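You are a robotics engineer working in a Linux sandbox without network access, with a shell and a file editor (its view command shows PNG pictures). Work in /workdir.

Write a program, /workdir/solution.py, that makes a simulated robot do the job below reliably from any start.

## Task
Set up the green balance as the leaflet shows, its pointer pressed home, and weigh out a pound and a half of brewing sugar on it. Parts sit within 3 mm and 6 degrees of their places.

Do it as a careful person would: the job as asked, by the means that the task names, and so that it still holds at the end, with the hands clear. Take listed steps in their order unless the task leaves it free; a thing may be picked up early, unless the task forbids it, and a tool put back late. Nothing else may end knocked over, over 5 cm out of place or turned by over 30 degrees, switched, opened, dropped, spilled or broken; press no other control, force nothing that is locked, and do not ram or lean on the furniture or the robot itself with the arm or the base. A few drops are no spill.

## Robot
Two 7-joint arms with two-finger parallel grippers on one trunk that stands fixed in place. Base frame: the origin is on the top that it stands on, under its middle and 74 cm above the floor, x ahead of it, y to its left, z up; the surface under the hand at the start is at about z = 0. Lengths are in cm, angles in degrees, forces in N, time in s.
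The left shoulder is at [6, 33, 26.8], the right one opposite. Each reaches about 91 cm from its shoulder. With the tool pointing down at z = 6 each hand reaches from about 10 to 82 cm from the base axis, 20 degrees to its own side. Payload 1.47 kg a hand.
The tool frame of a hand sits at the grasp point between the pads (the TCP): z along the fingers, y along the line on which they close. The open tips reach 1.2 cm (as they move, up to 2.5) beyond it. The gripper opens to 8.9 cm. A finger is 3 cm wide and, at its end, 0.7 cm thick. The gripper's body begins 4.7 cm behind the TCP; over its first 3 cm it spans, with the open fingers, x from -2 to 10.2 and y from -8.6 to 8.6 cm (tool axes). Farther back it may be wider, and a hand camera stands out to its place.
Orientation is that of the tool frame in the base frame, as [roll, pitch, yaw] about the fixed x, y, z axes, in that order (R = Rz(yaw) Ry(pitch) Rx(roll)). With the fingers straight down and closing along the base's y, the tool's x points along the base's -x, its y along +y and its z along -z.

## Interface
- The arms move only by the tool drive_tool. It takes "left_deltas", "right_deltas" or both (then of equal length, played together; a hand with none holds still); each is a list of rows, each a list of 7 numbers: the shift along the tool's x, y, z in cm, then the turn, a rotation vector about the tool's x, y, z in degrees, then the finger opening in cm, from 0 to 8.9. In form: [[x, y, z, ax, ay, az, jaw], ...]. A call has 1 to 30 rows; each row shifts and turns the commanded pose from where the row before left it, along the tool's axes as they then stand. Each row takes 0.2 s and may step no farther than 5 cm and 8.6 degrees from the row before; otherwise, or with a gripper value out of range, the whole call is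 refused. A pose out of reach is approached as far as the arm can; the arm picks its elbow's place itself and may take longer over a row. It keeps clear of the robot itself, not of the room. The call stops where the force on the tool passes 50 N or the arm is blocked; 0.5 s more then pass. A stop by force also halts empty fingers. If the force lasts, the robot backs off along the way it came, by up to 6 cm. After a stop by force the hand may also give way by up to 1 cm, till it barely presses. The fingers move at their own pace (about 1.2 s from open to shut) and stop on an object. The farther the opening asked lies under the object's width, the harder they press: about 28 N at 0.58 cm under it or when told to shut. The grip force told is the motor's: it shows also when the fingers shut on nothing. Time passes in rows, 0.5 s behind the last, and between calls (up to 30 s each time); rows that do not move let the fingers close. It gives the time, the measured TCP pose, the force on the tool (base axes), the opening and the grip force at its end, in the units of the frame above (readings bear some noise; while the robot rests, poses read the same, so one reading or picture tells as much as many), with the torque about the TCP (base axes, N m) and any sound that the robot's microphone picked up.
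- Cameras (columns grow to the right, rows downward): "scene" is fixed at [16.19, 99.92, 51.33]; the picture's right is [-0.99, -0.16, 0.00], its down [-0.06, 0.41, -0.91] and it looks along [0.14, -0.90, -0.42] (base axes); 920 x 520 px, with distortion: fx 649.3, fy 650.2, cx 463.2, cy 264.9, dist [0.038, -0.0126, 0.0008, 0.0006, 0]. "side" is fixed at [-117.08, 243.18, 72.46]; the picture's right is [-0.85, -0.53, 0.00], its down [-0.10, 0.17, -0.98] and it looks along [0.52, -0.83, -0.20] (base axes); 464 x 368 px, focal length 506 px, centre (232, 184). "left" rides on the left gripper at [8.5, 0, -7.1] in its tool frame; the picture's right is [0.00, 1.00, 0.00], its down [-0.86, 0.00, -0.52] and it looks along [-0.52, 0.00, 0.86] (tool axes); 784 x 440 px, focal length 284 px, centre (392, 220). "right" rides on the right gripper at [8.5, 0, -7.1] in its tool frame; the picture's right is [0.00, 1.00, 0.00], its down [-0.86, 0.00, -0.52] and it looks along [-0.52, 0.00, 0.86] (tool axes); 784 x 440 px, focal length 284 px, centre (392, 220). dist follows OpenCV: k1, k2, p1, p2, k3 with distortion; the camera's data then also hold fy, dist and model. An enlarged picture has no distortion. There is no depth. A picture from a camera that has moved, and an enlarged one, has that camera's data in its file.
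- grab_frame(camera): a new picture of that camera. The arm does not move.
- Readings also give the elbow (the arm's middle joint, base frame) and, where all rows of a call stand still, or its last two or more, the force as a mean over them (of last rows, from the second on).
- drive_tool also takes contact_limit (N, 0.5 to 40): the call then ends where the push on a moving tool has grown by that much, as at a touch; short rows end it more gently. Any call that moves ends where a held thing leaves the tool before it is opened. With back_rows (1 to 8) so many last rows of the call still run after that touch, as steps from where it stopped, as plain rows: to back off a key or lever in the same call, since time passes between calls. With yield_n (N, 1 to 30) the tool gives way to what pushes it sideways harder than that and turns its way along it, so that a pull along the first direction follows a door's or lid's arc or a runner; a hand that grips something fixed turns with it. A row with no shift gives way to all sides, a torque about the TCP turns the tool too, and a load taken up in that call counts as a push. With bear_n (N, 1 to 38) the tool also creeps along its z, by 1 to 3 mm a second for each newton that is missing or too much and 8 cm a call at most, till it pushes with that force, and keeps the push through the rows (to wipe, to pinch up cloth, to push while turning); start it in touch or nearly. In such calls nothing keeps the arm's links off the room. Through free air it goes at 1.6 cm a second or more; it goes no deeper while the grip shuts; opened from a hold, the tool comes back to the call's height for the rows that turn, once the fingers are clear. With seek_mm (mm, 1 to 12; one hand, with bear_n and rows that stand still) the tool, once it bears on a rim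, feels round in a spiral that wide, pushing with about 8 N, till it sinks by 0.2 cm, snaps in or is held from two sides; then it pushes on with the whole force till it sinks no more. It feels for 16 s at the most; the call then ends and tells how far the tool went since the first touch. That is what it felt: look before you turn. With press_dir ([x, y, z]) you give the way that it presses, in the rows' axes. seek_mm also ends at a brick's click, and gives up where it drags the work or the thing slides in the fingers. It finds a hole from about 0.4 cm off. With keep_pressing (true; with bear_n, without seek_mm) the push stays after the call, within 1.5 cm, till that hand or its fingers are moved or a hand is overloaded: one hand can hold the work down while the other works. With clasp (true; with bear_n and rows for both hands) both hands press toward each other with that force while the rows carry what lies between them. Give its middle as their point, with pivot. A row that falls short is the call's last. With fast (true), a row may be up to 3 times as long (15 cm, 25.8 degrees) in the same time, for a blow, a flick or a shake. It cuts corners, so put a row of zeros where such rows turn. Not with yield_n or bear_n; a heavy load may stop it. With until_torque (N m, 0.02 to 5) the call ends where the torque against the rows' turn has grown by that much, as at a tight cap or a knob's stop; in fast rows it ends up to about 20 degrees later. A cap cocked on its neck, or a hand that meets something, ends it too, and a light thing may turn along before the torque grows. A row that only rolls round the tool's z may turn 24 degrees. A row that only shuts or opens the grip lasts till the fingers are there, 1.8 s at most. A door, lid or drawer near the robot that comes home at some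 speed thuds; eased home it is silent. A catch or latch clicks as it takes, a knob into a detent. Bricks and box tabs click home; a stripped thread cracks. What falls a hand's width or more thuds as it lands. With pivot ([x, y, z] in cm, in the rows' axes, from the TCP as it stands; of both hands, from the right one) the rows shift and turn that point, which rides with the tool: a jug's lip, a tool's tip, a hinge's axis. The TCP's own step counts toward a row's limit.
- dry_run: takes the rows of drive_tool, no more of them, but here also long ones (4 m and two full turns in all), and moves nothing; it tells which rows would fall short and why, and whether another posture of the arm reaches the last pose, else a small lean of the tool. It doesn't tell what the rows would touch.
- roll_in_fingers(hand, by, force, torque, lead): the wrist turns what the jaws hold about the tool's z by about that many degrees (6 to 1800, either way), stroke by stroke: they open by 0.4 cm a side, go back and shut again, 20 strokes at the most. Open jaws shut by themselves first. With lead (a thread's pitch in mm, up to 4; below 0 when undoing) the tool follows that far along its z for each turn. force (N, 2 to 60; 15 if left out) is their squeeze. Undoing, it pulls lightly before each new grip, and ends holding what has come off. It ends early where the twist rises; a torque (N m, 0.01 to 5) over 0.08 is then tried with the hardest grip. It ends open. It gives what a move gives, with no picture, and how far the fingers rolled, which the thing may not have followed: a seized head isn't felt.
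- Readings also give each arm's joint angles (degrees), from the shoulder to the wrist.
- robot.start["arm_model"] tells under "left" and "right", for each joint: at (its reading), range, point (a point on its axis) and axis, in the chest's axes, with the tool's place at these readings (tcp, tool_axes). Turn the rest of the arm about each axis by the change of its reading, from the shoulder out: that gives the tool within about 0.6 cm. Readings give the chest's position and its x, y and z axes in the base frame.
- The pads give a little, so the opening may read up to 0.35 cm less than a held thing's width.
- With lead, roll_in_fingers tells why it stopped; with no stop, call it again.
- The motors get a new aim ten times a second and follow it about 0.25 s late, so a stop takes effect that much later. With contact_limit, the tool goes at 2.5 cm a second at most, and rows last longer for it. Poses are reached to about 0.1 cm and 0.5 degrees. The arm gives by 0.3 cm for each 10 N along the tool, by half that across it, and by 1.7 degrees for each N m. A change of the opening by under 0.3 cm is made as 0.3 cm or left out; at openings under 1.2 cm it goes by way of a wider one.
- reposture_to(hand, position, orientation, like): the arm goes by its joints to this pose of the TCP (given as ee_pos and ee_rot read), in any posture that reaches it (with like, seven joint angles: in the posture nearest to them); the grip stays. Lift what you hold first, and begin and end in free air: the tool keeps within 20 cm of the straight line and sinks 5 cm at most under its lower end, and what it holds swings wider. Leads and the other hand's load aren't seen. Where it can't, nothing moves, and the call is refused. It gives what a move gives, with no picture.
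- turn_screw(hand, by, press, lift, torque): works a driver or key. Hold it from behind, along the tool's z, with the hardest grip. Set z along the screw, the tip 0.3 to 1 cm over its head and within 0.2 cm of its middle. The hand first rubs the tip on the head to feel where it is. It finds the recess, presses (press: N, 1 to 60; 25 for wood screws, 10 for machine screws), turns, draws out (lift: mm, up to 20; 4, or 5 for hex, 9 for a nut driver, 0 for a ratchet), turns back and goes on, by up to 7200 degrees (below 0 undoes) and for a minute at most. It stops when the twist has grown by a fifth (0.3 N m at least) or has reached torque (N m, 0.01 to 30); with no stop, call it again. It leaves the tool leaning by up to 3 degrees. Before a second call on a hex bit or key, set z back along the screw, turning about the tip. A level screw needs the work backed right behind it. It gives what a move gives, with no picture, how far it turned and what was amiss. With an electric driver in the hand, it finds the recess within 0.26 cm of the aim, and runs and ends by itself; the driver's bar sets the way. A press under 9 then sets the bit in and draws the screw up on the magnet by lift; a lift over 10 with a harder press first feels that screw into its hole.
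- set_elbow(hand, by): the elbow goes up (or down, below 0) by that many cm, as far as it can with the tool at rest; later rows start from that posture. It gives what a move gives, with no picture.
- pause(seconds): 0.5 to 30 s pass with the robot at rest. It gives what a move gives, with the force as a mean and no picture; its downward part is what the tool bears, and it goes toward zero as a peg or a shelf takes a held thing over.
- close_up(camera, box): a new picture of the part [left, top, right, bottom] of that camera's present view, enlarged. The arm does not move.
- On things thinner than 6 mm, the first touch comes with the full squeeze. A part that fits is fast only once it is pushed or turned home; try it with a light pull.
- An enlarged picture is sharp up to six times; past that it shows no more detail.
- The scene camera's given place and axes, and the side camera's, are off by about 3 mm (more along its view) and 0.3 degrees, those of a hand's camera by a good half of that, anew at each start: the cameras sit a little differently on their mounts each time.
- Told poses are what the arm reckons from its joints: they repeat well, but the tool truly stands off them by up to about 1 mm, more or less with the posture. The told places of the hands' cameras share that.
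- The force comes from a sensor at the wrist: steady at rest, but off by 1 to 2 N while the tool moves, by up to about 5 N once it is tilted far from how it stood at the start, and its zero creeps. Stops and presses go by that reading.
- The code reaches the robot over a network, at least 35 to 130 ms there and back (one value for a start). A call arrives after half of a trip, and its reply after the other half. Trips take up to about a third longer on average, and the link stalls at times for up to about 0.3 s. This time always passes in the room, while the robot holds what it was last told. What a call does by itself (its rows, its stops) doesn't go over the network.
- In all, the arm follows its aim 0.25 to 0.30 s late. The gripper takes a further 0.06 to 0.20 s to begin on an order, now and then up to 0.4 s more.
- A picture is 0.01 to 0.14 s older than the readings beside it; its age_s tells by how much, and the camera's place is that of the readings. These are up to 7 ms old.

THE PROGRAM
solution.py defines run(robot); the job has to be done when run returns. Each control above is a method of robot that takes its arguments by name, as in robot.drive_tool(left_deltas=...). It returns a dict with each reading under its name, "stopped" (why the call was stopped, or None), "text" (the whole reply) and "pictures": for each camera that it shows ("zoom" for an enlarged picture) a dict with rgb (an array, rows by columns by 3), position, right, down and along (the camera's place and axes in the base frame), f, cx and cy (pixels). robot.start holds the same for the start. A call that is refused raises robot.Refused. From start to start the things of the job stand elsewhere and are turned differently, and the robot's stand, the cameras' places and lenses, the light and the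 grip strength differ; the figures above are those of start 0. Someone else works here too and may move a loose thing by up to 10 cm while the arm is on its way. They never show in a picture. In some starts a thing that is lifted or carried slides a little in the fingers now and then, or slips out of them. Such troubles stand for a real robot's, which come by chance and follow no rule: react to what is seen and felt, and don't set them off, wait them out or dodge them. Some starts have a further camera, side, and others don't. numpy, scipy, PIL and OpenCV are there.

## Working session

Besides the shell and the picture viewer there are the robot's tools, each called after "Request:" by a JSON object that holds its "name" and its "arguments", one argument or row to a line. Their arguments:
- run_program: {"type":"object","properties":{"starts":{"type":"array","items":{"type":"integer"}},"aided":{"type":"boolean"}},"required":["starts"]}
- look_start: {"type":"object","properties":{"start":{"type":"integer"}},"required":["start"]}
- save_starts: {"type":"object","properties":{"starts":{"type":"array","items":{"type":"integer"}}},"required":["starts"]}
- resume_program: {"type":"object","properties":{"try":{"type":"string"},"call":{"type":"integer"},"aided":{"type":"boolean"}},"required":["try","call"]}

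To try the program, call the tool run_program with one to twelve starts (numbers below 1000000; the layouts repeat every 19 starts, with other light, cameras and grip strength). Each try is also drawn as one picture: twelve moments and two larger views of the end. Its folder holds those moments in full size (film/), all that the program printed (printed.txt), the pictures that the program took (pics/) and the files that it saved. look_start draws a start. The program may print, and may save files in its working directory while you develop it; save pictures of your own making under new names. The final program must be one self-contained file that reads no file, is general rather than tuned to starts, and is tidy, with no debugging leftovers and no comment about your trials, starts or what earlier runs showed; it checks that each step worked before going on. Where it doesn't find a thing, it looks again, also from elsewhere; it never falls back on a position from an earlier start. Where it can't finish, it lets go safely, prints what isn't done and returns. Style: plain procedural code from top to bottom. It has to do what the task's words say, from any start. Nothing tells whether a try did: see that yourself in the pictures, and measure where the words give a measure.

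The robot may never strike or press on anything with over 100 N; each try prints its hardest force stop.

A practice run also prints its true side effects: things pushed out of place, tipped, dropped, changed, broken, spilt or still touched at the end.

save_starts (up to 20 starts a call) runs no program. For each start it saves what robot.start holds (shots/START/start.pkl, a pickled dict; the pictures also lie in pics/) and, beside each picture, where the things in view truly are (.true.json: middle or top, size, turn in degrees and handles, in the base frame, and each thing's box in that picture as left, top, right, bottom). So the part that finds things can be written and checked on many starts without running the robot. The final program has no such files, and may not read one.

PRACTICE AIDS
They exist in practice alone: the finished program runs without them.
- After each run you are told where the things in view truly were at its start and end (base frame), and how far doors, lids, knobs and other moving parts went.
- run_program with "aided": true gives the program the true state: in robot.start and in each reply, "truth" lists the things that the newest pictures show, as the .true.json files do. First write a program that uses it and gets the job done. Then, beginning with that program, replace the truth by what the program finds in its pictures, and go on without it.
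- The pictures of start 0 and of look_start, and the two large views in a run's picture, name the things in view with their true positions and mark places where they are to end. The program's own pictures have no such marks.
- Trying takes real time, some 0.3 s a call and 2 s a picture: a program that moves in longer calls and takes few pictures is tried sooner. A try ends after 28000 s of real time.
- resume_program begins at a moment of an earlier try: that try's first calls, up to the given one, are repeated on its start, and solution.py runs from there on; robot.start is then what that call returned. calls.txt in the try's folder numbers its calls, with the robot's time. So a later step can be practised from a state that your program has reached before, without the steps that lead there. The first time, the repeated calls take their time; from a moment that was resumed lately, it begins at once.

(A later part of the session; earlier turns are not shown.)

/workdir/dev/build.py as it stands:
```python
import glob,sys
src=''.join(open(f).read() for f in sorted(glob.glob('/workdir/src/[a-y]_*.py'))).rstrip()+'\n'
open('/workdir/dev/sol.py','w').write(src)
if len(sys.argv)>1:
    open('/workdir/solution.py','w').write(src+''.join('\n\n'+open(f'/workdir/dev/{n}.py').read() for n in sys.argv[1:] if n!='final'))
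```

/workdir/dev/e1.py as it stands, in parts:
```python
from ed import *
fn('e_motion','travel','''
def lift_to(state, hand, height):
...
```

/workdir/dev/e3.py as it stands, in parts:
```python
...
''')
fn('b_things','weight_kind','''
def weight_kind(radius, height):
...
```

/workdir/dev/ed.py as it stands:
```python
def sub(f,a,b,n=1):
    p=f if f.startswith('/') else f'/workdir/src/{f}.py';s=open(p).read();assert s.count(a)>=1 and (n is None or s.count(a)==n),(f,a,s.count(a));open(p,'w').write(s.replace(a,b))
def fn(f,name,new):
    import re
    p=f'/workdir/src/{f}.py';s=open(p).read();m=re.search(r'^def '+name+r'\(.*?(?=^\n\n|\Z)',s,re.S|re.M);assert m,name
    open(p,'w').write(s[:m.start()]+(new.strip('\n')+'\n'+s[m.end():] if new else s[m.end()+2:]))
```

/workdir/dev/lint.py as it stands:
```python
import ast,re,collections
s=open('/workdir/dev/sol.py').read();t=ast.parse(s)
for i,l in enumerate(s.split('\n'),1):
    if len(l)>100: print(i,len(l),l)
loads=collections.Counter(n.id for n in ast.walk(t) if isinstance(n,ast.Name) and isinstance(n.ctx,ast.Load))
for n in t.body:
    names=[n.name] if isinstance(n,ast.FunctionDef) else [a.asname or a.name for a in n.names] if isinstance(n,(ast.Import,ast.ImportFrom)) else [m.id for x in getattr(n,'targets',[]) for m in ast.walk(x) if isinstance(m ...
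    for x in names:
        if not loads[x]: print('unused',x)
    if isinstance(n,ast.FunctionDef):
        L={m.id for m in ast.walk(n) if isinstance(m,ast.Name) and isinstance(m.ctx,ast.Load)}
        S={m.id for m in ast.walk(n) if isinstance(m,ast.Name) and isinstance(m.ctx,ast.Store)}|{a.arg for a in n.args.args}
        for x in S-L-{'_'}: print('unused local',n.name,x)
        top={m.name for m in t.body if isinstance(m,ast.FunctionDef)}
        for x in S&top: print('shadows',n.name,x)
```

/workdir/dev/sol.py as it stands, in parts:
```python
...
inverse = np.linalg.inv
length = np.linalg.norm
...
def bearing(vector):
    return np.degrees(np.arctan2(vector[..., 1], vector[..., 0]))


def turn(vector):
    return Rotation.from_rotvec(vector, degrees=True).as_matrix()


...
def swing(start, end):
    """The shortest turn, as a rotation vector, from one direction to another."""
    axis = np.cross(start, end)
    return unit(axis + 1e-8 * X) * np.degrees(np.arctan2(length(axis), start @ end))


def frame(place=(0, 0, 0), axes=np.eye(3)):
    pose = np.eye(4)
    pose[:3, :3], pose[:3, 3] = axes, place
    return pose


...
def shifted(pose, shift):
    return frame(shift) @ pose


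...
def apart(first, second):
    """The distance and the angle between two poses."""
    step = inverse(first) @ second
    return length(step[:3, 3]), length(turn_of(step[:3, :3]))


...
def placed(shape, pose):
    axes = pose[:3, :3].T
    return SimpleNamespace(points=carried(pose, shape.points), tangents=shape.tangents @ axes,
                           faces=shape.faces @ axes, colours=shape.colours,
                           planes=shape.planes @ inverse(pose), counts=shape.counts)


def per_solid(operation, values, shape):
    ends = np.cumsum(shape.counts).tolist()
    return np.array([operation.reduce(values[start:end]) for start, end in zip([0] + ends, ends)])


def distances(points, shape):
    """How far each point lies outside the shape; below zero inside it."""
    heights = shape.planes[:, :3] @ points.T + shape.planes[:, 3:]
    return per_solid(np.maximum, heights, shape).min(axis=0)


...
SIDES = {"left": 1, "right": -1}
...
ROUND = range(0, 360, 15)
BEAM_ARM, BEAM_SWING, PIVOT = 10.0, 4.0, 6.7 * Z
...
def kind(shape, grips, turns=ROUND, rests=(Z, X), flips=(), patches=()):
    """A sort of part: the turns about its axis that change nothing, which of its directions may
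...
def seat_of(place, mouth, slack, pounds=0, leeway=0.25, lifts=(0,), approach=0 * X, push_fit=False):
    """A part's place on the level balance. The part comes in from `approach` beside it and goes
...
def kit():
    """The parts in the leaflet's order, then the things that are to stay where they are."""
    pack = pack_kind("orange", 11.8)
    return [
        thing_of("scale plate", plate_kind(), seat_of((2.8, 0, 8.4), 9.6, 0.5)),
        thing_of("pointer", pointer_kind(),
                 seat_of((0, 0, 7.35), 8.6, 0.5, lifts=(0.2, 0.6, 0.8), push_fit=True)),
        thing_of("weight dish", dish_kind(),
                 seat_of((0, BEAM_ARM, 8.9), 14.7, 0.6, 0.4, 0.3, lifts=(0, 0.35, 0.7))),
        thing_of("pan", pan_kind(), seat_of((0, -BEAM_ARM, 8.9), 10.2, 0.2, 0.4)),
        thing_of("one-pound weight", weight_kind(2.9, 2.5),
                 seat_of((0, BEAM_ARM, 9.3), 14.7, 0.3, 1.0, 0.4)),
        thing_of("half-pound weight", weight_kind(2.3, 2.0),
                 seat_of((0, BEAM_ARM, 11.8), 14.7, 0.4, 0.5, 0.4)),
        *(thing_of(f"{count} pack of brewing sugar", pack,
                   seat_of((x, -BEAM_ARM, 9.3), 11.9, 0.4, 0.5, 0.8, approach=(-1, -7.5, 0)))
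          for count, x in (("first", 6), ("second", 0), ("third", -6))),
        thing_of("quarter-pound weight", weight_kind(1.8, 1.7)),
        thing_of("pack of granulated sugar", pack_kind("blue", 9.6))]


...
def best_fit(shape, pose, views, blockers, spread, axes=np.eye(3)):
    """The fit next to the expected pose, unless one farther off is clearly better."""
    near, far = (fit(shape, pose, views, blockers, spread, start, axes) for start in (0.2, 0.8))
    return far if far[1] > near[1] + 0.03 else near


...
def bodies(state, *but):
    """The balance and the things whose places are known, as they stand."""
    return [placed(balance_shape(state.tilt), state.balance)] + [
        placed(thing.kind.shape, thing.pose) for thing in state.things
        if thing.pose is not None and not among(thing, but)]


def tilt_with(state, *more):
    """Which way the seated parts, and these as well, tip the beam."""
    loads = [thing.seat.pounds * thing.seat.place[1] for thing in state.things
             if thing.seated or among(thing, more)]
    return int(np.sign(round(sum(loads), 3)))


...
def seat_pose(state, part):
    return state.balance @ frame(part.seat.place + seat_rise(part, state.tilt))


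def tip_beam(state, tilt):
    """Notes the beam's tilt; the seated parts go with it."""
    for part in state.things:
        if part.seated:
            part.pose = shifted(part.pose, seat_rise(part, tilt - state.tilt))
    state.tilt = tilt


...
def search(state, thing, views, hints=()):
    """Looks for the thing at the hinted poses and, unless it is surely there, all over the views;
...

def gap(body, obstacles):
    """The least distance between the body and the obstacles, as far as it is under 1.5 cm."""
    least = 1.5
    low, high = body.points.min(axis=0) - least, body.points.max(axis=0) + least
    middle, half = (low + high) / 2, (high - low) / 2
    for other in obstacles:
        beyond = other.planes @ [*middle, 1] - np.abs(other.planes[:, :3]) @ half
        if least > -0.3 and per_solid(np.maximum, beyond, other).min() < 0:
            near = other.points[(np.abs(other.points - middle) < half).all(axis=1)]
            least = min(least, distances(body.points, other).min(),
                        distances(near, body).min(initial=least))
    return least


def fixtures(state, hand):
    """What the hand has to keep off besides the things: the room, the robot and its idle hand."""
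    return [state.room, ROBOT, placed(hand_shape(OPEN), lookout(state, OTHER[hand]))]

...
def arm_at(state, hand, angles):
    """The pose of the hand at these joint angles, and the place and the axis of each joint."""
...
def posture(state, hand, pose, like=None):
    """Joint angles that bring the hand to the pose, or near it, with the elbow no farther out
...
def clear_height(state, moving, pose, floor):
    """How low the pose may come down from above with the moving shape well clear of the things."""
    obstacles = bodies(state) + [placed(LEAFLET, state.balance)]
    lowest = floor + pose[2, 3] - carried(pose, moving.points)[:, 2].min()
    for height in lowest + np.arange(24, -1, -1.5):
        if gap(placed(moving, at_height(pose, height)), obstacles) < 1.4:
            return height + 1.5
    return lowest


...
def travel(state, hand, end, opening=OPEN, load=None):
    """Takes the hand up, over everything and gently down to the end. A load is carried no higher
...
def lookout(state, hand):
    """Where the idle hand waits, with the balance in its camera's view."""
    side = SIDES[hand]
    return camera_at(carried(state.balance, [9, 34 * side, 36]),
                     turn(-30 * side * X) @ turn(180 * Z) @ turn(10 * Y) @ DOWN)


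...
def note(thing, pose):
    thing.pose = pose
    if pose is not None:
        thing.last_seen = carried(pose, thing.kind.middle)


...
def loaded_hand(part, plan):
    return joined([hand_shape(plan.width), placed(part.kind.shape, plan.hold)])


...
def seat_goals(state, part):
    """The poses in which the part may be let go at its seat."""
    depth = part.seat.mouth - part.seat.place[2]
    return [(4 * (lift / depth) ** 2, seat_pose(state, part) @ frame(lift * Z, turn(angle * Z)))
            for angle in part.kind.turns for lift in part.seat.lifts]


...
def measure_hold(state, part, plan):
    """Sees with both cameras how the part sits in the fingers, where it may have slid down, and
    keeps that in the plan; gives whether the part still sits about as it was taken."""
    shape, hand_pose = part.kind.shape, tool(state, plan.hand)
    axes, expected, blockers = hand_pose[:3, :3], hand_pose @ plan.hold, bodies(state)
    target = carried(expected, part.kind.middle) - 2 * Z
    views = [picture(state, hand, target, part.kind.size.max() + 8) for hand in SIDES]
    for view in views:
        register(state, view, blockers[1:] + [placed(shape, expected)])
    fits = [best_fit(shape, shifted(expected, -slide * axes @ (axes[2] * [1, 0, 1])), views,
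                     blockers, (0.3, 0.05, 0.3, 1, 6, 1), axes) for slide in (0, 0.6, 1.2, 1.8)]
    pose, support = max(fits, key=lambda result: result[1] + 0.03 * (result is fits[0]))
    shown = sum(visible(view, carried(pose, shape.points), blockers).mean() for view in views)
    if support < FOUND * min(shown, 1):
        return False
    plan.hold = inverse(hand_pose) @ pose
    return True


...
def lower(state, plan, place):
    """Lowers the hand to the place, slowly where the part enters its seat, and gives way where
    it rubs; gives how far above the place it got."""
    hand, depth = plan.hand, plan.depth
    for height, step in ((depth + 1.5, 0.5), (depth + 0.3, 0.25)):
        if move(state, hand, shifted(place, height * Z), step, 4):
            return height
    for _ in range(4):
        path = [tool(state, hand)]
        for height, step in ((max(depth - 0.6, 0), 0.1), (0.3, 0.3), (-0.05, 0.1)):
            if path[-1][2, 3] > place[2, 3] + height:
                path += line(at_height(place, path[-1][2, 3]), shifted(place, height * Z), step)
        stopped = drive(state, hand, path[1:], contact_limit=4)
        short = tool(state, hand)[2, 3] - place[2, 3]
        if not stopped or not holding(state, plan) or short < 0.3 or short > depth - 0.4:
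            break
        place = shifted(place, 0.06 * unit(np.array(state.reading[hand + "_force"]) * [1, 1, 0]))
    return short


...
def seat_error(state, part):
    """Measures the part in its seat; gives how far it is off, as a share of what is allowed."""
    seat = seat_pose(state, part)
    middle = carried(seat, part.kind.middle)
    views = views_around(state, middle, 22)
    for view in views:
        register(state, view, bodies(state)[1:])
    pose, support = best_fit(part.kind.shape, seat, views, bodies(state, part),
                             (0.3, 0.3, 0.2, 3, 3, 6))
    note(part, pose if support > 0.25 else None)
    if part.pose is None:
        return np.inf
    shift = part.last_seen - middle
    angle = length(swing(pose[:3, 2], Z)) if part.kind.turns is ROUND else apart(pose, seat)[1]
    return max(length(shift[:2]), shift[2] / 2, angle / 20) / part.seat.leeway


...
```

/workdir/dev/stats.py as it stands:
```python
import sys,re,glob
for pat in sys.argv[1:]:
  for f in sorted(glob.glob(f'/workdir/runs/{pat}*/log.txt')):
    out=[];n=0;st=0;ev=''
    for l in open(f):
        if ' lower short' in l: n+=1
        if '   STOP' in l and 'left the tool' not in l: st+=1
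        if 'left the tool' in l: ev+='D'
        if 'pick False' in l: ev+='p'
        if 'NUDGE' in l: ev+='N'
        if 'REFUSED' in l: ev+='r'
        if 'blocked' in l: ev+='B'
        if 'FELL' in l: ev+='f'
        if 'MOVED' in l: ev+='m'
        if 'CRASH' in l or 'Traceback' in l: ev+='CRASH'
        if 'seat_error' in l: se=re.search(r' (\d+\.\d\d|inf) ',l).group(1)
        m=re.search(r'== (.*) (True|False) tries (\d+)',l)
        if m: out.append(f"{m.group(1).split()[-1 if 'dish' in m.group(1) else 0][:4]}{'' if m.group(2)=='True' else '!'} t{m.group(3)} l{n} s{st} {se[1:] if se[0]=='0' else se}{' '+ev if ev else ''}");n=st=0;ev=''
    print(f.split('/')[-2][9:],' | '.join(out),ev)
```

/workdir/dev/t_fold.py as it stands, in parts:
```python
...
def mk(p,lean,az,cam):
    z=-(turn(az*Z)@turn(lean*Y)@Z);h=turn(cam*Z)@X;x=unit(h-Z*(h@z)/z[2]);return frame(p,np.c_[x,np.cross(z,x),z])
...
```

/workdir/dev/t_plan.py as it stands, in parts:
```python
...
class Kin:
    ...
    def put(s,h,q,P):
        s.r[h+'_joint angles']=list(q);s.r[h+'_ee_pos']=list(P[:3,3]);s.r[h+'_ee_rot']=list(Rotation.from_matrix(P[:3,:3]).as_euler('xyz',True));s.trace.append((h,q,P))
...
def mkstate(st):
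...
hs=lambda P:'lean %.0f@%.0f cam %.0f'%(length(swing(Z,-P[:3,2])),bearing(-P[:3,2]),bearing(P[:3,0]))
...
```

```bash
cd /workdir/dev; echo "--- 116"; awk '/== half-pound/,/== first/' ../runs/020_start116/log.txt | cut -c1-235 | head -14; echo "--- 122"; awk '/== pointer True/,/== weight dish/' ../runs/020_start122/log.txt | cut -c1-235 | head -14; echo "--- 114";  awk '/== second/,/== third/' ../runs/020_start114/log.txt | cut -c1-235 | head -8; grep -h "seat_error pan" ../runs/020*/log.txt | cut -c1-170
```

```text
--- 116
[489] == half-pound weight True tries 1 t=739
[505]  search first pack o [37.17  6.39  6.8 ] tilt 0 yaw 154 sup [0.94 0.74] err [0.07 0.09 0.  ] true tilt 0 yaw -26.0 0s
[507]  plan first pack o 0s right cost 0.1 w 5.3 open 7.5 pick [37.17  6.39 11.23] lean 0@-71 cam 64 place [31.53  0.12 20.33] lean 0@0 cam 0 goal [31.53  0.12 10.  ] in [0. 0. 4.] up [0. 0. 4.]
[517]  pick True 0.83 [-0.05  0.05  0.  ] w 5.28 16.9
[524]  hold 0.19 0.28 0.14 0.17 0.20 0.24 0.19 0.24 0.20 0.21 shift [0. 0. 0.] [ 0. -0.  0.] err [-1.34  0.1  -0.09] true tilt 30 yaw -90.0
[524]  put_down FAILED
[530]    STOP right [37.21, 6.39, 13.45] F [-0.5, -0.2, -2.3] w 5.28 row 19 (right changed by as much as was asked; t  
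[566]  seat_error pan 0.90 0.30 0.33 0.51 0.62 0.63 [-0.14 -0.05  0.07] [25.39  0.07 11.17] tilt 2 yaw -4 err [-0.11  0.07  0.07] true tilt 0 yaw -94.0
[566] == REVIEW tilt 1 0.25 0.28 0.32 0.36 0.41  [True, True, True, np.True_, True, True, False, False, False] [8.1]
[574]  search first pack o [38.15  8.08  7.42] tilt 21 yaw -28 sup [0.46 0.74] err [0.05 0.18 0.02] true tilt 21 yaw -27.0 8s
[582]  search first pack o [38.13  8.1   7.48] tilt 21 yaw -28 sup [0.   0.77] err [0.03 0.2  0.08] true tilt 21 yaw -27.0 1s
[592]  search first pack o [ 34.26 -28.73   6.8 ] tilt 0 yaw -86 sup [0.9  0.69] err [-0.04  0.07  0.  ] true tilt 0 yaw -85.0 0s
[594]  plan first pack o 0s right cost 0.1 w 5.3 open 7.5 pick [ 34.26 -28.73  11.23] lean 0@-171 cam 94 place [31.53  0.12 20.33] lean 0@-1 cam -180 goal [31.53  0.12 10.  ] in [0. 0. 4.] up [0. 0. 4.]
[605]  pick True 0.83 [-0.    0.03 -0.  ] w 5.32 16.4
--- 122
[192] == pointer True tries 1 t=298
[203]  search weight dish [20.84 22.12  1.75] tilt 0 yaw -35 sup [0.83 0.63] err [ 0.14 -0.08 -0.05] true tilt 0 yaw 112.0 0s
[205]  plan weight dish 0s left cost 0.4 w 0.6 open 2.8 pick [24.9  20.67  3.98] lean 0@-125 cam 70 place [34.35  2.79 12.68] lean 0@-113 cam 60 goal [30.61  4.94  9.6 ] in [0. 0. 4.] up [0. 0. 4.]
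[219]  pick True 0.65 [-0.04  0.    0.  ] w 0.56 27.6
[229]  hold 0.48 0.46 0.00 0.00 0.01 0.01 0.00 0.00 0.00 0.00 shift [0. 0. 0.] [-0. -0.  0.] err [-8.39  2.24  0.81] true tilt 56 yaw 147.0
[229]  put_down FAILED
[238]    STOP left [24.67, 20.77, 7.92] F [-0.2, 0.0, -1.9] w 0.29 row 13 (left changed by as much as was asked; th  
[254] == REVIEW tilt 0 0.39 0.46 0.56 0.49 0.39 [True, True, False, False, False, False, False, False, False] [8.7]
[265]  search weight dish [29.76 23.86  1.75] tilt 0 yaw 130 sup [0.89 0.66] err [ 0.16 -0.04 -0.05] true tilt 0 yaw 155.0 1s
[274]  search weight dish [29.78 23.85  1.75] tilt 0 yaw -2 sup [0.9  0.69] err [ 0.18 -0.05 -0.05] true tilt 0 yaw 155.0 0s
[282]  search weight dish [29.82 23.87  1.75] tilt 0 yaw 144 sup [0.82 0.63] err [ 0.22 -0.03 -0.05] true tilt 0 yaw 155.0 0s
[284]  plan weight dish 1s left cost 0.4 w 0.6 open 2.8 pick [33.76 25.63  3.98] lean 0@-126 cam 114 place [34.92  4.95 12.68] lean 0@92 cam 90 goal [30.61  4.94  9.6 ] in [0. 0. 4.] up [0. 0. 4.]
[298]  pick True 0.64 [-0.07 -0.03  0.  ] w 0.56 27.4
[307]  hold 0.47 0.45 0.61 0.61 0.59 0.61 0.29 0.44 0.28 0.44 shift [-0.14 -0.01 -0.04] [ 0.6  1.2 -0.1] err [ 0.13 -0.15 -0.02] true tilt 0 yaw 132.0
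--- 114
[706] == second pack of brewing sugar True tries 1 t=1121
[718]  search third pack o [ 59.17 -28.     2.55] tilt 90 yaw -27 sup [0.74 0.59] err [-0.03 -0.7  -0.15] true tilt 90 yaw -27.0 7s
[719]  plan third pack o 0s None
[720]  plan third pack o 0s right cost 0.2 w 5.3 open 7.5 pick [ 59.95 -28.39   3.27] lean 10@153 cam -27 place [ 59.95 -28.39  23.27] lean 10@153 cam -27 goal [ 53.9  -25.35  22.55] in [0. 0. 4.] up [0. 0. 4.]
[721]  plan third pack o 0s right cost 4.8 w 5.3 open 7.5 pick [ 56.36 -26.59   3.24] lean 20@-27 cam -27 place [ 57.82 -32.22   2.75] lean 70@-135 cam 45 goal [ 58.31 -31.73   0.  ] in [0. 0. 4.] up [0. 0. 4.]
[732]  pick True 0.70 [-0.16  0.05  0.  ] w 5.33 16.7
[742]  hold 0.02 0.00 0.64 0.63 0.65 0.62 0.37 0.59 0.36 0.35 shift [-0.03 -0.03 -0.18] [-0.3 -0.  -0.4] err [-0.47 -0.61 -0.18] true tilt 1 yaw -135.0
[745]  lower short 0.00 of 0.60 F [0.1, 0.0, -1.3] off [-0.   -0.03]
[470]  seat_error pan 0.50 0.32 0.33 0.54 0.68 0.68 [-0.07  0.02  0.01] [30.34 -5.61 10.41] tilt 2 yaw -0 err [-0.16 -0.71  0.11] true tilt 0 yaw 90.0
[365]  seat_error pan 0.84 0.29 0.29 0.55 0.58 0.59 [-0.19 -0.09  0.07] [30.4  -5.4  10.47] tilt 4 yaw 0 err [ 0.   -0.3   0.07] true tilt 0 yaw 90.0
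[376]  seat_error pan 0.56 0.33 0.34 0.50 0.62 0.63 [-0.14  0.02  0.02] [25.39  0.13 10.42] tilt 2 yaw 1 err [-0.11  0.03  0.02] true tilt 0 yaw -89.0
[566]  seat_error pan 0.90 0.30 0.33 0.51 0.62 0.63 [-0.14 -0.05  0.07] [25.39  0.07 11.17] tilt 2 yaw -4 err [-0.11  0.07  0.07] true tilt 0 yaw -94.0
[590]  seat_error pan 0.40 0.31 0.30 0.50 0.65 0.65 [-0.09 -0.03  0.  ] [25.5  -9.95 10.4 ] tilt 2 yaw -0 err [0.   0.05 0.1 ] true tilt 0 yaw -90.0
[303]  seat_error pan 0.39 0.32 0.36 0.52 0.62 0.62 [ 0.    0.02 -0.06] [30.65 -9.87 10.34] tilt 2 yaw 0 err [0.25 0.03 0.04] true tilt 0 yaw -90.0
[351]  seat_error pan 0.34 0.34 0.35 0.53 0.64 0.64 [-0.02 -0.06  0.17] [ 30.3  -15.33  10.57] tilt 0 yaw 0 err [-0.3  -0.33  0.17] true tilt 0 yaw -90.0
[378]  seat_error pan 0.57 0.34 0.34 0.51 0.60 0.60 [ 0.13 -0.06  0.04] [ 30.78 -15.12  10.44] tilt 2 yaw 1 err [ 0.18 -0.12  0.04] true tilt 0 yaw -89.0
[331]  seat_error pan 1.09 0.26 0.31 0.55 0.60 0.60 [-0.26 -0.09  0.1 ] [ 25.21 -10.42  10.5 ] tilt 4 yaw 0 err [-0.19 -0.42  0.1 ] true tilt 0 yaw 90.0
[399]  seat_error pan 0.47 0.31 0.29 0.56 0.62 0.62 [-0.11  0.02  0.02] [30.37 -0.14 10.42] tilt 1 yaw 0 err [-0.13 -0.24  0.02] true tilt 0 yaw -90.0
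[684]  seat_error pan 0.64 0.38 0.32 0.65 0.49 0.48 [-0.13  0.1   0.01] [30.35 -0.06 11.1 ] tilt 1 yaw 1 err [-0.15 -0.16  0.  ] true tilt 0 yaw -90.0
[324]  seat_error pan 0.72 0.31 0.33 0.54 0.59 0.59 [-0.18  0.01  0.08] [30.27 -9.84 10.48] tilt 2 yaw -0 err [-0.13  0.06  0.08] true tilt 0 yaw -90.0
[478]  seat_error pan 0.34 0.26 0.31 0.56 0.63 0.64 [-0.06  0.05  0.1 ] [30.44 -0.07 10.5 ] tilt 2 yaw 0 err [ 0.04 -0.17  0.1 ] true tilt 0 yaw -90.0
[371]  seat_error pan 0.48 0.33 0.32 0.51 0.59 0.59 [-0.08 -0.02  0.  ] [ 30.35 -10.21  10.4 ] tilt 2 yaw 0 err [-0.15 -0.31  0.1 ] true tilt 0 yaw -90.0
```

```bash
cd /workdir/dev; cat > t_bump.py <<'EOF'
from t_fold import *
def sim(st,n,hand,pose,pick,place,goal,depth,appr,w):
    S=mkstate(st)
    for th in S.things:
        if th.pose is None: note(th,frame([90,90,0]))
    for th in S.things[:n]: th.seated=True;note(th,seat_pose(S,th));tip_beam(S,tilt_with(S))
    part=min(S.things[n:9],key=lambda t:length(t.last_seen-pose[:3,3]));part.pose=pose
    for h in SIDES: q=posture(S,h,lookout(S,h));S.robot.put(h,q,arm_at(S,h,q).hand)
    P=shifted(pick,4*Z);S.robot.put(hand,posture(S,hand,P),P)
    plan=SimpleNamespace(hand=hand,width=w,hold=inverse(pick)@pose);part.pose=None;S.robot.trace.clear()
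    travel(S,hand,shifted(place,appr+(depth+2)*Z),load=loaded_hand(part,plan))
    for h,q,P in S.robot.trace[1::2]:
        b=placed(part.kind.shape,P@plan.hold);print(P[:3,3].round(1),hs(P),np.round(q).astype(int),'foot %.1f gap %.1f'%(b.points[:,2].min(),gap(b,bodies(S))))
sim(2,6,'right',frame([37.17,6.39,.9],turn(154*Z)),mk([37.17,6.39,11.23],0,0,64),mk([31.53,.12,20.33],0,0,0),None,2.6,np.array([-1,-7.5,0]),5.3)
print()
sim(8,2,'left',frame([20.84,22.12,.9]),mk([24.9,20.67,3.98],0,0,70),mk([34.35,2.79,12.68],0,0,60),None,5.1,0*Z,.55)
EOF
python t_bump.py; grep -c . ../runs/020_start116/calls.txt; awk '$2>775 && $2<812' ../runs/020_start116/calls.txt | tr '\n' ';' ; echo; awk '$2>335 && $2<372' ../runs/020_start122/calls.txt | tr '\n' ';'
```

```text
[37.2  6.4 19. ] lean 0@154 cam 64 [ 52   8   0 113   0  58 -12] foot 8.7 gap 1.0
[37.2  6.4 22.8] lean 0@154 cam 64 [ 52   6   0 109   0  64 -12] foot 12.5 gap 1.5
[37.2  6.4 22.8] lean 0@154 cam 64 [ 52   6   0 109   0  64 -12] foot 12.5 gap 1.5
[36.8  5.4 22.9] lean 1@-47 cam 59 [ 49   4   2 112   1  64  -8] foot 12.5 gap 1.5
[36.4  4.4 22.9] lean 2@-48 cam 54 [ 47   2   3 114   2  63  -5] foot 12.5 gap 1.5
[36.   3.4 22.9] lean 2@-50 cam 49 [ 45   0   5 117   2  63  -1] foot 12.5 gap 1.5
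[35.4  2.  23.1] lean 3@-51 cam 43 [ 41  -3   7 120   3  63   4] foot 12.6 gap 1.5
[34.7  0.6 23.1] lean 3@-53 cam 36 [ 38  -6   9 123   4  62   9] foot 12.6 gap 1.5
[34.  -0.9 23. ] lean 3@-55 cam 30 [ 35  -9  12 126   5  62  14] foot 12.5 gap 1.5
[33.2 -2.3 23.1] lean 3@-56 cam 23 [ 32 -12  14 129   6  62  20] foot 12.7 gap 1.5
[32.5 -3.7 23.1] lean 2@-57 cam 17 [ 29 -15  16 132   7  63  25] foot 12.7 gap 1.5
[31.7 -5.2 23. ] lean 1@-58 cam 10 [ 26 -19  19 135   8  63  30] foot 12.5 gap 1.5
[31.3 -5.9 23.7] lean 1@-60 cam 7 [ 24 -21  20 135   9  65  32] foot 13.3 gap 1.5
[31.  -6.7 24.3] lean 1@-61 cam 3 [ 23 -23  21 135   9  66  35] foot 14.0 gap 1.5
[30.5 -7.4 24.9] lean 0@54 cam -0 [ 21 -25  22 136  10  68  37] foot 14.6 gap 1.5

[25.4 18.9  8.1] lean 1@48 cam 68 [ 15 -35  26 172  23  42  88] foot 5.0 gap 1.5
[25.8 17.2  8.1] lean 2@52 cam 67 [ 18 -30  24 170  22  40  89] foot 4.9 gap 1.5
[26.2 15.5  8. ] lean 3@53 cam 66 [ 20 -26  23 168  21  38  90] foot 4.8 gap 1.5
[26.6 14.5  8.1] lean 3@53 cam 65 [ 22 -24  22 166  19  38  91] foot 4.9 gap 1.5
[26.9 13.5  8.2] lean 3@52 cam 64 [ 23 -22  20 164  18  37  92] foot 5.0 gap 1.5
[27.3 12.5  8.3] lean 4@52 cam 64 [ 25 -20  19 163  17  37  93] foot 5.0 gap 1.5
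[28.1 11.4 11.6] lean 4@53 cam 63 [ 23 -23  20 158  17  44  93] foot 8.3 gap 1.5
[28.5 10.6 15.2] lean 4@52 cam 63 [ 20 -26  22 153  17  52  92] foot 11.9 gap 1.5
[28.5 10.  18.8] lean 4@50 cam 62 [ 18 -29  24 149  18  60  92] foot 15.5 gap 1.5
[29.2  8.8 19.4] lean 4@49 cam 62 [ 21 -26  21 146  15  59  94] foot 16.1 gap 1.5
[29.9  7.7 19.9] lean 4@48 cam 61 [ 24 -23  19 143  13  59  96] foot 16.6 gap 1.5
[30.7  6.6 20.3] lean 3@46 cam 61 [ 27 -20  17 141  10  59  98] foot 17.0 gap 1.5
[31.5  5.6 20.4] lean 3@48 cam 60 [ 33 -17  12 138   8  59 101] foot 17.2 gap 1.5
[32.4  4.6 20.4] lean 2@48 cam 60 [ 39 -14   7 136   5  58 103] foot 17.2 gap 1.5
[33.4  3.7 20.2] lean 1@46 cam 60 [ 44 -11   2 134   2  58 105] foot 17.0 gap 1.5
[33.7  3.4 20.2] lean 1@45 cam 60 [ 45 -10   1 133   1  58 106] foot 17.0 gap 1.5
[34.   3.1 20.1] lean 0@45 cam 60 [ 46 -10   1 132   1  58 106] foot 17.0 gap 1.5
[34.3  2.8 20.1] lean 0@133 cam 60 [ 47  -9   0 131   0  58 107] foot 17.0 gap 1.5
737
515 775.5 s drive_tool;516 778.5 s drive_tool;517 780.4 s drive_tool;518 781.6 s reposture_to;519 782.7 s reposture_to;520 783.7 s reposture_to;521 784.6 s reposture_to;522 784.8 s close_up;523 784.9 s close_up;524 786.5 s reposture_to;525 787.6 s reposture_to;526 788.7 s reposture_to;527 789.8 s reposture_to;528 792.8 s drive_tool;529 797.2 s drive_tool;530 798.6 s drive_tool;531 802.0 s drive_tool;532 803.8 s drive_tool;533 804.9 s reposture_to;534 806.9 s reposture_to;535 808.1 s reposture_to;536 809.2 s reposture_to;537 810.5 s reposture_to;538 811.6 s reposture_to;
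216 336.3 s drive_tool;217 338.1 s drive_tool;218 339.6 s drive_tool;219 342.4 s drive_tool;220 343.7 s reposture_to;221 344.6 s reposture_to;222 345.6 s reposture_to;223 346.5 s reposture_to;224 347.5 s reposture_to;225 348.4 s reposture_to;226 349.6 s reposture_to;227 350.5 s reposture_to;228 350.6 s close_up;229 350.7 s close_up;230 352.6 s drive_tool;231 353.6 s reposture_to;232 354.8 s reposture_to;233 355.7 s reposture_to;234 356.7 s reposture_to;235 357.6 s reposture_to;236 358.8 s reposture_to;237 359.7 s reposture_to;238 362.9 s drive_tool;239 364.3 s drive_tool;240 367.8 s drive_tool;241 368.9 s reposture_to;242 371.4 s drive_tool;
```

```bash
cd /workdir/dev; head -4 ../runs/020_start114/log.txt | cut -c1-200; awk '/== pan True/,/== half/' ../runs/020_start114/log.txt | sed -E 's/row ([0-9]+) .*/r\1/' | cut -c1-200 | grep -v "lower short [23]" | head -32; grep -h " cal " ../runs/020*/log.txt | awk '{print $NF}' | tr '\n' ' '; grep -h "seat_error \(first\|second\|third\)" ../runs/0{17,20}*/log.txt | grep -o "tilt [0-9]* yaw [-0-9]* err" | sort | uniq -c | sort -k3n | tr '\n' ';'
```

```text
[10] balance True [30.45  4.37  0.  ] 0.27 0.46 0.46 0.47 0.47 0.21 {'left': array([1.03, 1.  , 0.99]), 'right': array([1.05, 1.  , 0.98])}
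[42] cal right [ 0.16  0.15 -0.35] [0.01 0.07 0.34] skew [-0.19 -0.58 -0.  ] yaw -0.05 0.57
[74] cal left [ 0.17 -0.07 -0.16] [-0.25 -0.24 -0.06] skew [-0.04 -0.76  0.  ] yaw -0.22 0.54
[74] walls [array([-1.,  0.,  0., 42.]), array([-0. ,  1. ,  0. , 63.5])]
[470] == pan True tries 1 t=741
[486]  search one-pound we [45.85 38.32  2.15] tilt 0 yaw 60 sup [0.79 0.61] err [-0.05 -0.68  0.05] true tilt 0 yaw 12.0 0s
[488]  plan one-pound we 1s left cost 0.8 w 5.8 open 8.0 pick [45.85 38.32  3.79] lean 0@-30 cam 105 place [30.49 14.37 12.19] lean 0@-120 cam 60 goal [30.49 14.37  9.3 ] in [0. 0. 4.] up [0. 0. 4.]
[502]  pick True 0.79 [ 0.01 -0.19  0.  ] w 5.81 16.0
[508]  hold 0.27 0.17 0.74 0.74 0.74 0.74 0.18 0.74 0.19 0.74 shift [ 0.03  0.1  -0.06] [-0.5 -1.6  0.1] err [-0.12 -0.82 -0.01] true tilt 1 yaw -33.0
[511]    STOP left [30.47, 15.04, 16.48] F [0.5, 0.5, -4.2] w 5.81 r12
[512]    STOP left [30.41, 15.07, 16.4] F [0.9, -2.6, -4.3] w 5.81 r3
[513]    STOP left [30.49, 15.05, 16.27] F [-0.7, -1.9, -4.2] w 5.81 r3
[514]    STOP left [30.44, 15.1, 15.95] F [-1.7, -3.7, -4.1] w 5.81 r4
[514]  lower short 4.52 of 6.10 F [-1.7, -3.7, -4.1] off [ 0.02 -0.01]
[518]    STOP left [30.52, 15.07, 16.57] F [-1.0, 0.1, -4.3] w 5.81 r14
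[519]    STOP left [30.47, 15.06, 15.96] F [-1.9, -1.5, -4.2] w 5.81 r4
[520]    STOP left [30.45, 15.06, 12.89] F [0.4, -1.4, -4.6] w 5.81 r14
[521]    STOP left [30.44, 15.06, 11.51] F [0.2, 0.1, -4.1] w 5.81 r9
[521]  lower short 0.08 of 6.10 F [0.2, 0.1, -4.1] off [-0.12 -0.05]
[537]  seat_error one-pound  0.20 0.30 0.27 0.50 0.59 0.60 [0.05 0.06 0.01] [30.54 14.43  9.87] tilt 0 yaw -0 err [-0.06 -0.67  0.07] true tilt 0 yaw -34.0
[537] == one-pound weight True tries 1 t=848
[548]  search half-pound w [33.38 44.86  1.99] tilt 22 yaw 94 sup [0.   0.62] err [-0.02 -0.64  0.19] true tilt 23 yaw 142.0 4s
[550]  plan half-pound w 0s left cost 0.4 w 4.6 open 6.8 pick [33.62 45.41  3.73] lean 19@66 cam 152 place [30.49 14.05 13.91] lean 10@-90 cam 90 goal [30.49 14.37 11.1 ] in [0. 0. 4.] up [0. 0. 4.]
[563]  pick True 0.78 [-0.15 -0.03  0.  ] w 4.44 16.6
[571]  hold 0.36 0.08 0.60 0.60 0.60 0.60 0.30 0.60 0.17 0.60 shift [-0.37  0.01  0.33] [0.2 0.8 0. ] err [-0.1  -0.87 -0.23] true tilt 2 yaw 75.0
[574]    STOP left [30.54, 15.1, 16.89] F [0.1, 0.2, -1.8] w 4.44 r10
[578]    STOP left [30.59, 15.03, 16.86] F [-0.9, -0.8, -1.5] w 4.44 r9
[582]    STOP left [30.56, 15.28, 17.03] F [0.3, 0.8, -2.6] w 4.44 r8
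[586]    STOP left [30.49, 15.22, 17.03] F [0.1, -1.4, -1.1] w 4.44 r9
[590]    STOP left [30.45, 15.12, 16.92] F [0.1, -1.5, -0.9] w 4.44 r11
[594]  lower short 0.02 of 2.90 F [0.3, 0.3, -2.1] off [-0.05 -0.1 ]
[611]  seat_error half-pound 0.23 0.28 0.29 0.52 0.45 0.44 [-0.04  0.08  0.05] [30.44 14.45 12.15] tilt 0 yaw -2 err [-0.06 -0.65  0.05] true tilt 0 yaw 75.0
[611] == half-pound weight True tries 1 t=978
0.57 0.54 0.57 0.57 0.55 0.52 0.55 0.51 0.60 0.57 0.59 0.54 0.58 0.55 0.58 0.53 0.55 0.54 0.60 0.58 0.56 0.52 0.57 0.57       1 tilt 0 yaw 1 err;      6 tilt 0 yaw 0 err;      7 tilt 0 yaw -0 err;      7 tilt 0 yaw -1 err;      1 tilt 1 yaw -1 err;      2 tilt 1 yaw -0 err;      2 tilt 2 yaw 1 err;      6 tilt 2 yaw 0 err;      7 tilt 2 yaw -0 err;     10 tilt 2 yaw -1 err;      5 tilt 3 yaw 0 err;      8 tilt 3 yaw -1 err;      9 tilt 3 yaw -0 err;      1 tilt 5 yaw -1 err;      1 tilt 6 yaw 0 err;      1 tilt 7 yaw 0 err;      2 tilt 7 yaw -0 err;
```

```bash
cd /workdir/dev; cat > t_prog.py <<'EOF'
import re,glob
for f in sorted(glob.glob('/workdir/runs/0[12]*/log.txt')):
    run=f.split('/')[-2]
    if int(run[:3])<15: continue
    z=[];nm=''
    for l in open(f):
        m=re.search(r'plan (.{4})',l)
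        if m: nm=m.group(1)
        m=re.search(r'   STOP \w+ \[.*?, .*?, (.*?)\]',l)
        if m: z.append(float(m.group(1)));continue
        m=re.search(r'lower short (\S+)',l)
        if m and len(z)>1 and min(a-b for a,b in zip(z,z[1:]))<0.1: print(run[9:],nm,[round(a-b,2) for a,b in zip(z,z[1:])],m.group(1),end=' | ')
        z=[]
EOF
python t_prog.py
```

```text
72 weig [-0.02, 0.0, 0.12] 4.04 | 72 weig [-0.09, 0.08, 0.06] 4.05 | 72 weig [0.02, -0.04, 0.1] 4.17 | 72 weig [0.07, -0.02, -0.01] 4.14 | 72 weig [0.08, 1.14, 0.6] 2.22 | 78 weig [0.33, -0.01, 0.13] 4.20 | 81 scal [-0.01, 0.01, -0.01] 0.78 | 84 weig [0.05, -0.06, 1.54] 2.66 | 86 weig [0.03, 0.05] -0.02 | 89 weig [-0.01, 0.02, -0.04] 4.29 | 89 weig [-0.04, -0.04, -0.03] 4.32 | 89 weig [0.02, -0.01, 0.03] 4.28 | 89 weig [0.0, 0.04, 0.0] 4.25 | 89 pan  [-0.01, 0.08] 0.03 | 89 half [0.02, 0.03, 0.02] 1.74 | 102 firs [0.02] 0.29 | 106 firs [0.0, 0.0, 0.01] 0.58 | 107 weig [0.05, -0.01] -0.06 | 110 weig [0.02, -0.01, 0.02] 4.23 | 110 weig [0.0, -0.06, 0.05] 4.22 | 110 weig [-0.08, 0.03, -0.01] 4.29 | 110 weig [0.03, -0.07, 0.04] 4.26 | 110 weig [0.27, 0.01, 1.2] 2.64 | 95 weig [-0.04, 0.08, 2.06] 2.08 | 96 seco [0.05] 0.26 | 99 firs [0.04] 0.29 | 99 seco [-0.01] 0.04 | 114 poin [0.02, 0.0, 0.02] 0.58 | 114 poin [-0.01, 0.01, 0.01] 0.55 | 114 weig [0.05, 0.09, 1.1] 2.84 | 114 one- [0.08, 0.13, 0.32] 4.52 | 117 firs [0.0, -0.03, 0.0] 0.39 | 117 seco [-0.03, 0.0] 0.07 | 127 weig [0.05, 0.03] -0.05 | 130 weig [0.13, 0.01, 1.76] 2.26 | 
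```

```bash
cd /workdir/dev; cat > e_tmp.py <<'EOF'
from ed import *
fn('e_motion','gap','''
def gap(body, obstacles):
    """The least distance between the body and the obstacles, as far as it is under 1.5 cm."""
    least = 1.5
    low, high = body.points.min(axis=0) - least, body.points.max(axis=0) + least
    middle, half = (low + high) / 2, (high - low) / 2
    for other in obstacles:
        near = other.points[(np.abs(other.points - middle) < half).all(axis=1)]
        if len(near):
            least = min(least, distances(near, body).min())
        beyond = other.planes @ [*middle, 1] - np.abs(other.planes[:, :3]) @ half
        if per_solid(np.maximum, beyond, other).min() < 0:
            least = min(least, distances(body.points, other).min())
        if least < -0.3:
            break
    return least
''')
sub('e_motion','            return height + 1.5\n','            return height + 2.3\n')
sub('h_steps','or short < 0.3 or short > depth - 0.4','or short < 0.9 or short > depth - 0.4')
sub('b_things','seat_of((0, -BEAM_ARM, 8.9), 10.2, 0.2, 0.4))','seat_of((0, -BEAM_ARM, 8.9), 10.2, 0.2, 0.4, 0.32))')
sub('h_steps','''    shift = part.last_seen - middle
    angle = length(swing(pose[:3, 2], Z)) if part.kind.turns is ROUND else apart(pose, seat)[1]
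    return max(length(shift[:2]), shift[2] / 2, angle / 20) / part.seat.leeway
''','''    shift, lean = part.last_seen - middle, length(swing(pose[:3, 2], Z))
    yaw = 0 if part.kind.turns is ROUND else bearing((inverse(seat) @ pose)[:, 0])
    return max(max(length(shift[:2]), shift[2] / 2, lean / 20) / part.seat.leeway, abs(yaw) / 4.5)
''')
sub('h_steps','''    fits = [best_fit(shape, shifted(expected, -slide * axes @ (axes[2] * [1, 0, 1])), views,
                     blockers, (0.3, 0.05, 0.3, 1, 6, 1), axes) for slide in (0, 0.6, 1.2, 1.8)]
''','''    slides = [*np.outer((0, 0.6, 1.2, 1.8), -axes[2] * [1, 0, 1]), 0.6 * X, -0.6 * X]
    fits = [best_fit(shape, shifted(expected, axes @ slide), views, blockers,
                     (0.3, 0.05, 0.3, 1, 6, 1), axes) for slide in slides]
''')
sub('g_plan','(4 * (lift / depth) ** 2,','(8 * (lift / depth) ** 2,')
EOF
python e_tmp.py; python build.py; python lint.py; python t_bump.py | head -15 | cut -c1-100 | awk 'NR%2'; python stats.py 012 013 014 015 016 017 020 | tr '|' '\n' | grep D | sed -E 's/^ *[0-9]* *//' | cut -c1-4 | sort | uniq -c | tr '\n' ' '; python stats.py 012 013 014 015 016 017 020 | wc -l;  (ALL=1 timeout 400 python t_plan.py 2 12 > p1.txt 2>&1 &) ; ALL=1 timeout 400 python t_plan.py 15 17 > p2.txt 2>&1; sleep 15; cat p1.txt p2.txt | cut -c1-95 | grep -v scale
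```

```text
unused local coloured_points row
unused run
[37.2  6.4 19.2] lean 0@154 cam 64 [ 52   8   0 113   0  59 -12] foot 8.9 gap 1.0
[37.2  6.4 25.1] lean 0@154 cam 64 [ 52   5   0 107   0  68 -12] foot 14.8 gap 1.5
[36.6  4.9 26. ] lean 1@-49 cam 57 [ 48   2   2 109   1  68  -7] foot 15.6 gap 1.5
[35.7  2.7 26.8] lean 2@-52 cam 46 [ 43  -3   6 114   3  69   2] foot 16.4 gap 1.5
[34.4 -0.2 26.8] lean 3@-55 cam 33 [ 37  -9  10 120   5  68  12] foot 16.4 gap 1.5
[32.8 -3.  26.2] lean 2@-57 cam 20 [ 31 -15  15 127   7  68  22] foot 15.7 gap 1.5
[31.5 -5.6 25.2] lean 1@-60 cam 9 [ 25 -21  19 132   8  67  31] foot 14.8 gap 1.5
[30.7 -7.  25.2] lean 0@-62 cam 2 [ 22 -24  22 135  10  68  36] foot 14.8 gap 1.5
      1 DmDp       1 DpDp       1 DppD       1 dish       2 firs       1 mpD       2 one-       1 pan        2 poin       1 rfpf       2 scal       1 seco       4 thir 55
== 2
pointer 2s None
   relay 3s l 0.0 w1.4 o3.6 pick lean 0@-81 cam -27 place lean 0@-90 cam -0 z0.73 in [0. 0. 4.]
weight dis 0s l 0.6 w0.6 o2.8 pick lean 10@-4 cam 176 place lean 10@-75 cam 105 z9.25 in [0. 0.
pan 0s r 1.2 w7.4 o8.9 pick lean 0@-180 cam 180 place lean 0@-180 cam 180 z9.60 in [0. 0. 4.] u
one-pound  0s l 0.2 w5.8 o8.0 pick lean 0@-60 cam 120 place lean 0@-90 cam 90 z9.30 in [0. 0. 4
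half-pound 0s l 0.0 w4.6 o6.8 pick lean 0@-51 cam 129 place lean 0@-105 cam 75 z11.10 in [0. 0.
first pack 0s r 0.1 w5.3 o7.5 pick lean 0@95 cam -85 place lean 0@-180 cam 0 z10.00 in [0. 0. 4
second pac 0s r 0.4 w5.3 o7.5 pick lean 20@-0 cam 180 place lean 20@-0 cam 180 z10.00 in [0. 0.
third pack 0s r 0.8 w5.3 o7.5 pick lean 10@64 cam 64 place lean 10@-0 cam -0 z10.00 in [0. 0. 4
== 12
pointer 2s l 8.5 w0.5 o2.7 pick lean 20@20 cam -160 place lean 70@-105 cam -105 z7.55 in [0. 0.
   relay 2s l 0.6 w1.4 o3.6 pick lean 0@11 cam -160 place lean 0@-90 cam -0 z0.73 in [0. 0. 4.]
weight dis 0s l 0.4 w0.6 o2.8 pick lean 0@116 cam 116 place lean 0@90 cam 90 z9.60 in [0. 0. 4.
pan 0s r 1.2 w7.4 o8.9 pick lean 0@2 cam 2 place lean 0@-0 cam -0 z9.60 in [0. 0. 4.] up [0. 0.
one-pound  0s l 0.2 w5.8 o8.0 pick lean 0@-37 cam 143 place lean 0@-90 cam 90 z9.30 in [0. 0. 4
half-pound 0s l 0.0 w4.6 o6.8 pick lean 0@-83 cam 97 place lean 0@-120 cam 60 z11.10 in [0. 0. 
first pack 0s r 0.1 w5.3 o7.5 pick lean 0@15 cam 15 place lean 0@-0 cam -0 z10.00 in [0. 0. 4.]
second pac 0s r 0.7 w5.3 o7.5 pick lean 10@-99 cam -99 place lean 10@-0 cam -0 z10.00 in [0. 0.
third pack 0s None
   relay 0s r 3.6 w5.3 o7.5 pick lean 20@165 cam -15 place lean 70@60 cam 60 z0.00 in [0. 0. 4.
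== 15
pointer 4s l 7.0 w0.5 o2.7 pick lean 30@-146 cam 34 place lean 60@-105 cam -105 z7.55 in [0. 0.
   relay 5s l 0.9 w1.4 o2.4 pick lean 10@-146 cam 34 place lean 10@-180 cam -0 z0.73 in [0. 0. 
weight dis 1s l 0.4 w0.6 o2.8 pick lean 0@-36 cam 144 place lean 0@-90 cam 90 z9.60 in [0. 0. 4
pan 0s r 2.8 w0.4 o2.6 pick lean 10@-98 cam 82 place lean 10@180 cam -0 z9.60 in [0. 0. 4.] up 
one-pound  0s l 0.2 w5.8 o8.0 pick lean 0@-58 cam 122 place lean 0@-90 cam 90 z9.30 in [0. 0. 4
half-pound 0s l 0.0 w4.6 o6.8 pick lean 0@-56 cam 124 place lean 0@-105 cam 75 z11.10 in [0. 0.
first pack 0s r 0.1 w5.3 o7.5 pick lean 0@104 cam -76 place lean 0@90 cam -90 z10.00 in [0. 0. 
second pac 0s r 0.1 w5.3 o7.5 pick lean 0@103 cam 103 place lean 0@180 cam 180 z10.00 in [0. 0.
third pack 0s r 0.2 w5.3 o7.5 pick lean 0@-92 cam -92 place lean 0@-0 cam -0 z10.00 in [0. 0. 4
== 17
pointer 2s None
   relay 2s l 1.5 w1.4 o3.6 pick lean 10@8 cam 8 place lean 10@-0 cam 0 z0.73 in [0. 0. 4.] up 
weight dis 1s l 0.4 w0.6 o2.8 pick lean 0@-52 cam 128 place lean 0@-90 cam 90 z9.60 in [0. 0. 4
pan 0s r 1.2 w7.4 o8.9 pick lean 0@166 cam -14 place lean 0@180 cam -0 z9.60 in [0. 0. 4.] up [
one-pound  0s l 0.2 w5.8 o8.0 pick lean 0@-60 cam 120 place lean 0@-90 cam 90 z9.30 in [0. 0. 4
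half-pound 0s l 0.0 w4.6 o6.8 pick lean 0@-45 cam 135 place lean 0@-90 cam 90 z11.10 in [0. 0. 
first pack 0s r 0.5 w5.3 o7.5 pick lean 20@-74 cam 106 place lean 20@-0 cam 180 z10.00 in [0. 0
second pac 0s r 0.1 w5.3 o7.5 pick lean 0@90 cam 90 place lean 0@-180 cam 180 z10.00 in [0. 0. 
third pack 0s None
   relay 0s r 3.0 w5.3 o7.5 pick lean 20@-35 cam -35 place lean 70@135 cam -45 z0.00 in [0. 0. 
```

```bash
cd /workdir/dev; python build.py final; cd ..; wc -l solution.py; grep -n "truth\|open(\|pickle" solution.py; python -c "import solution"; rm -rf __pycache__; cp -r src src_bak5
```

```text
1788 solution.py
```

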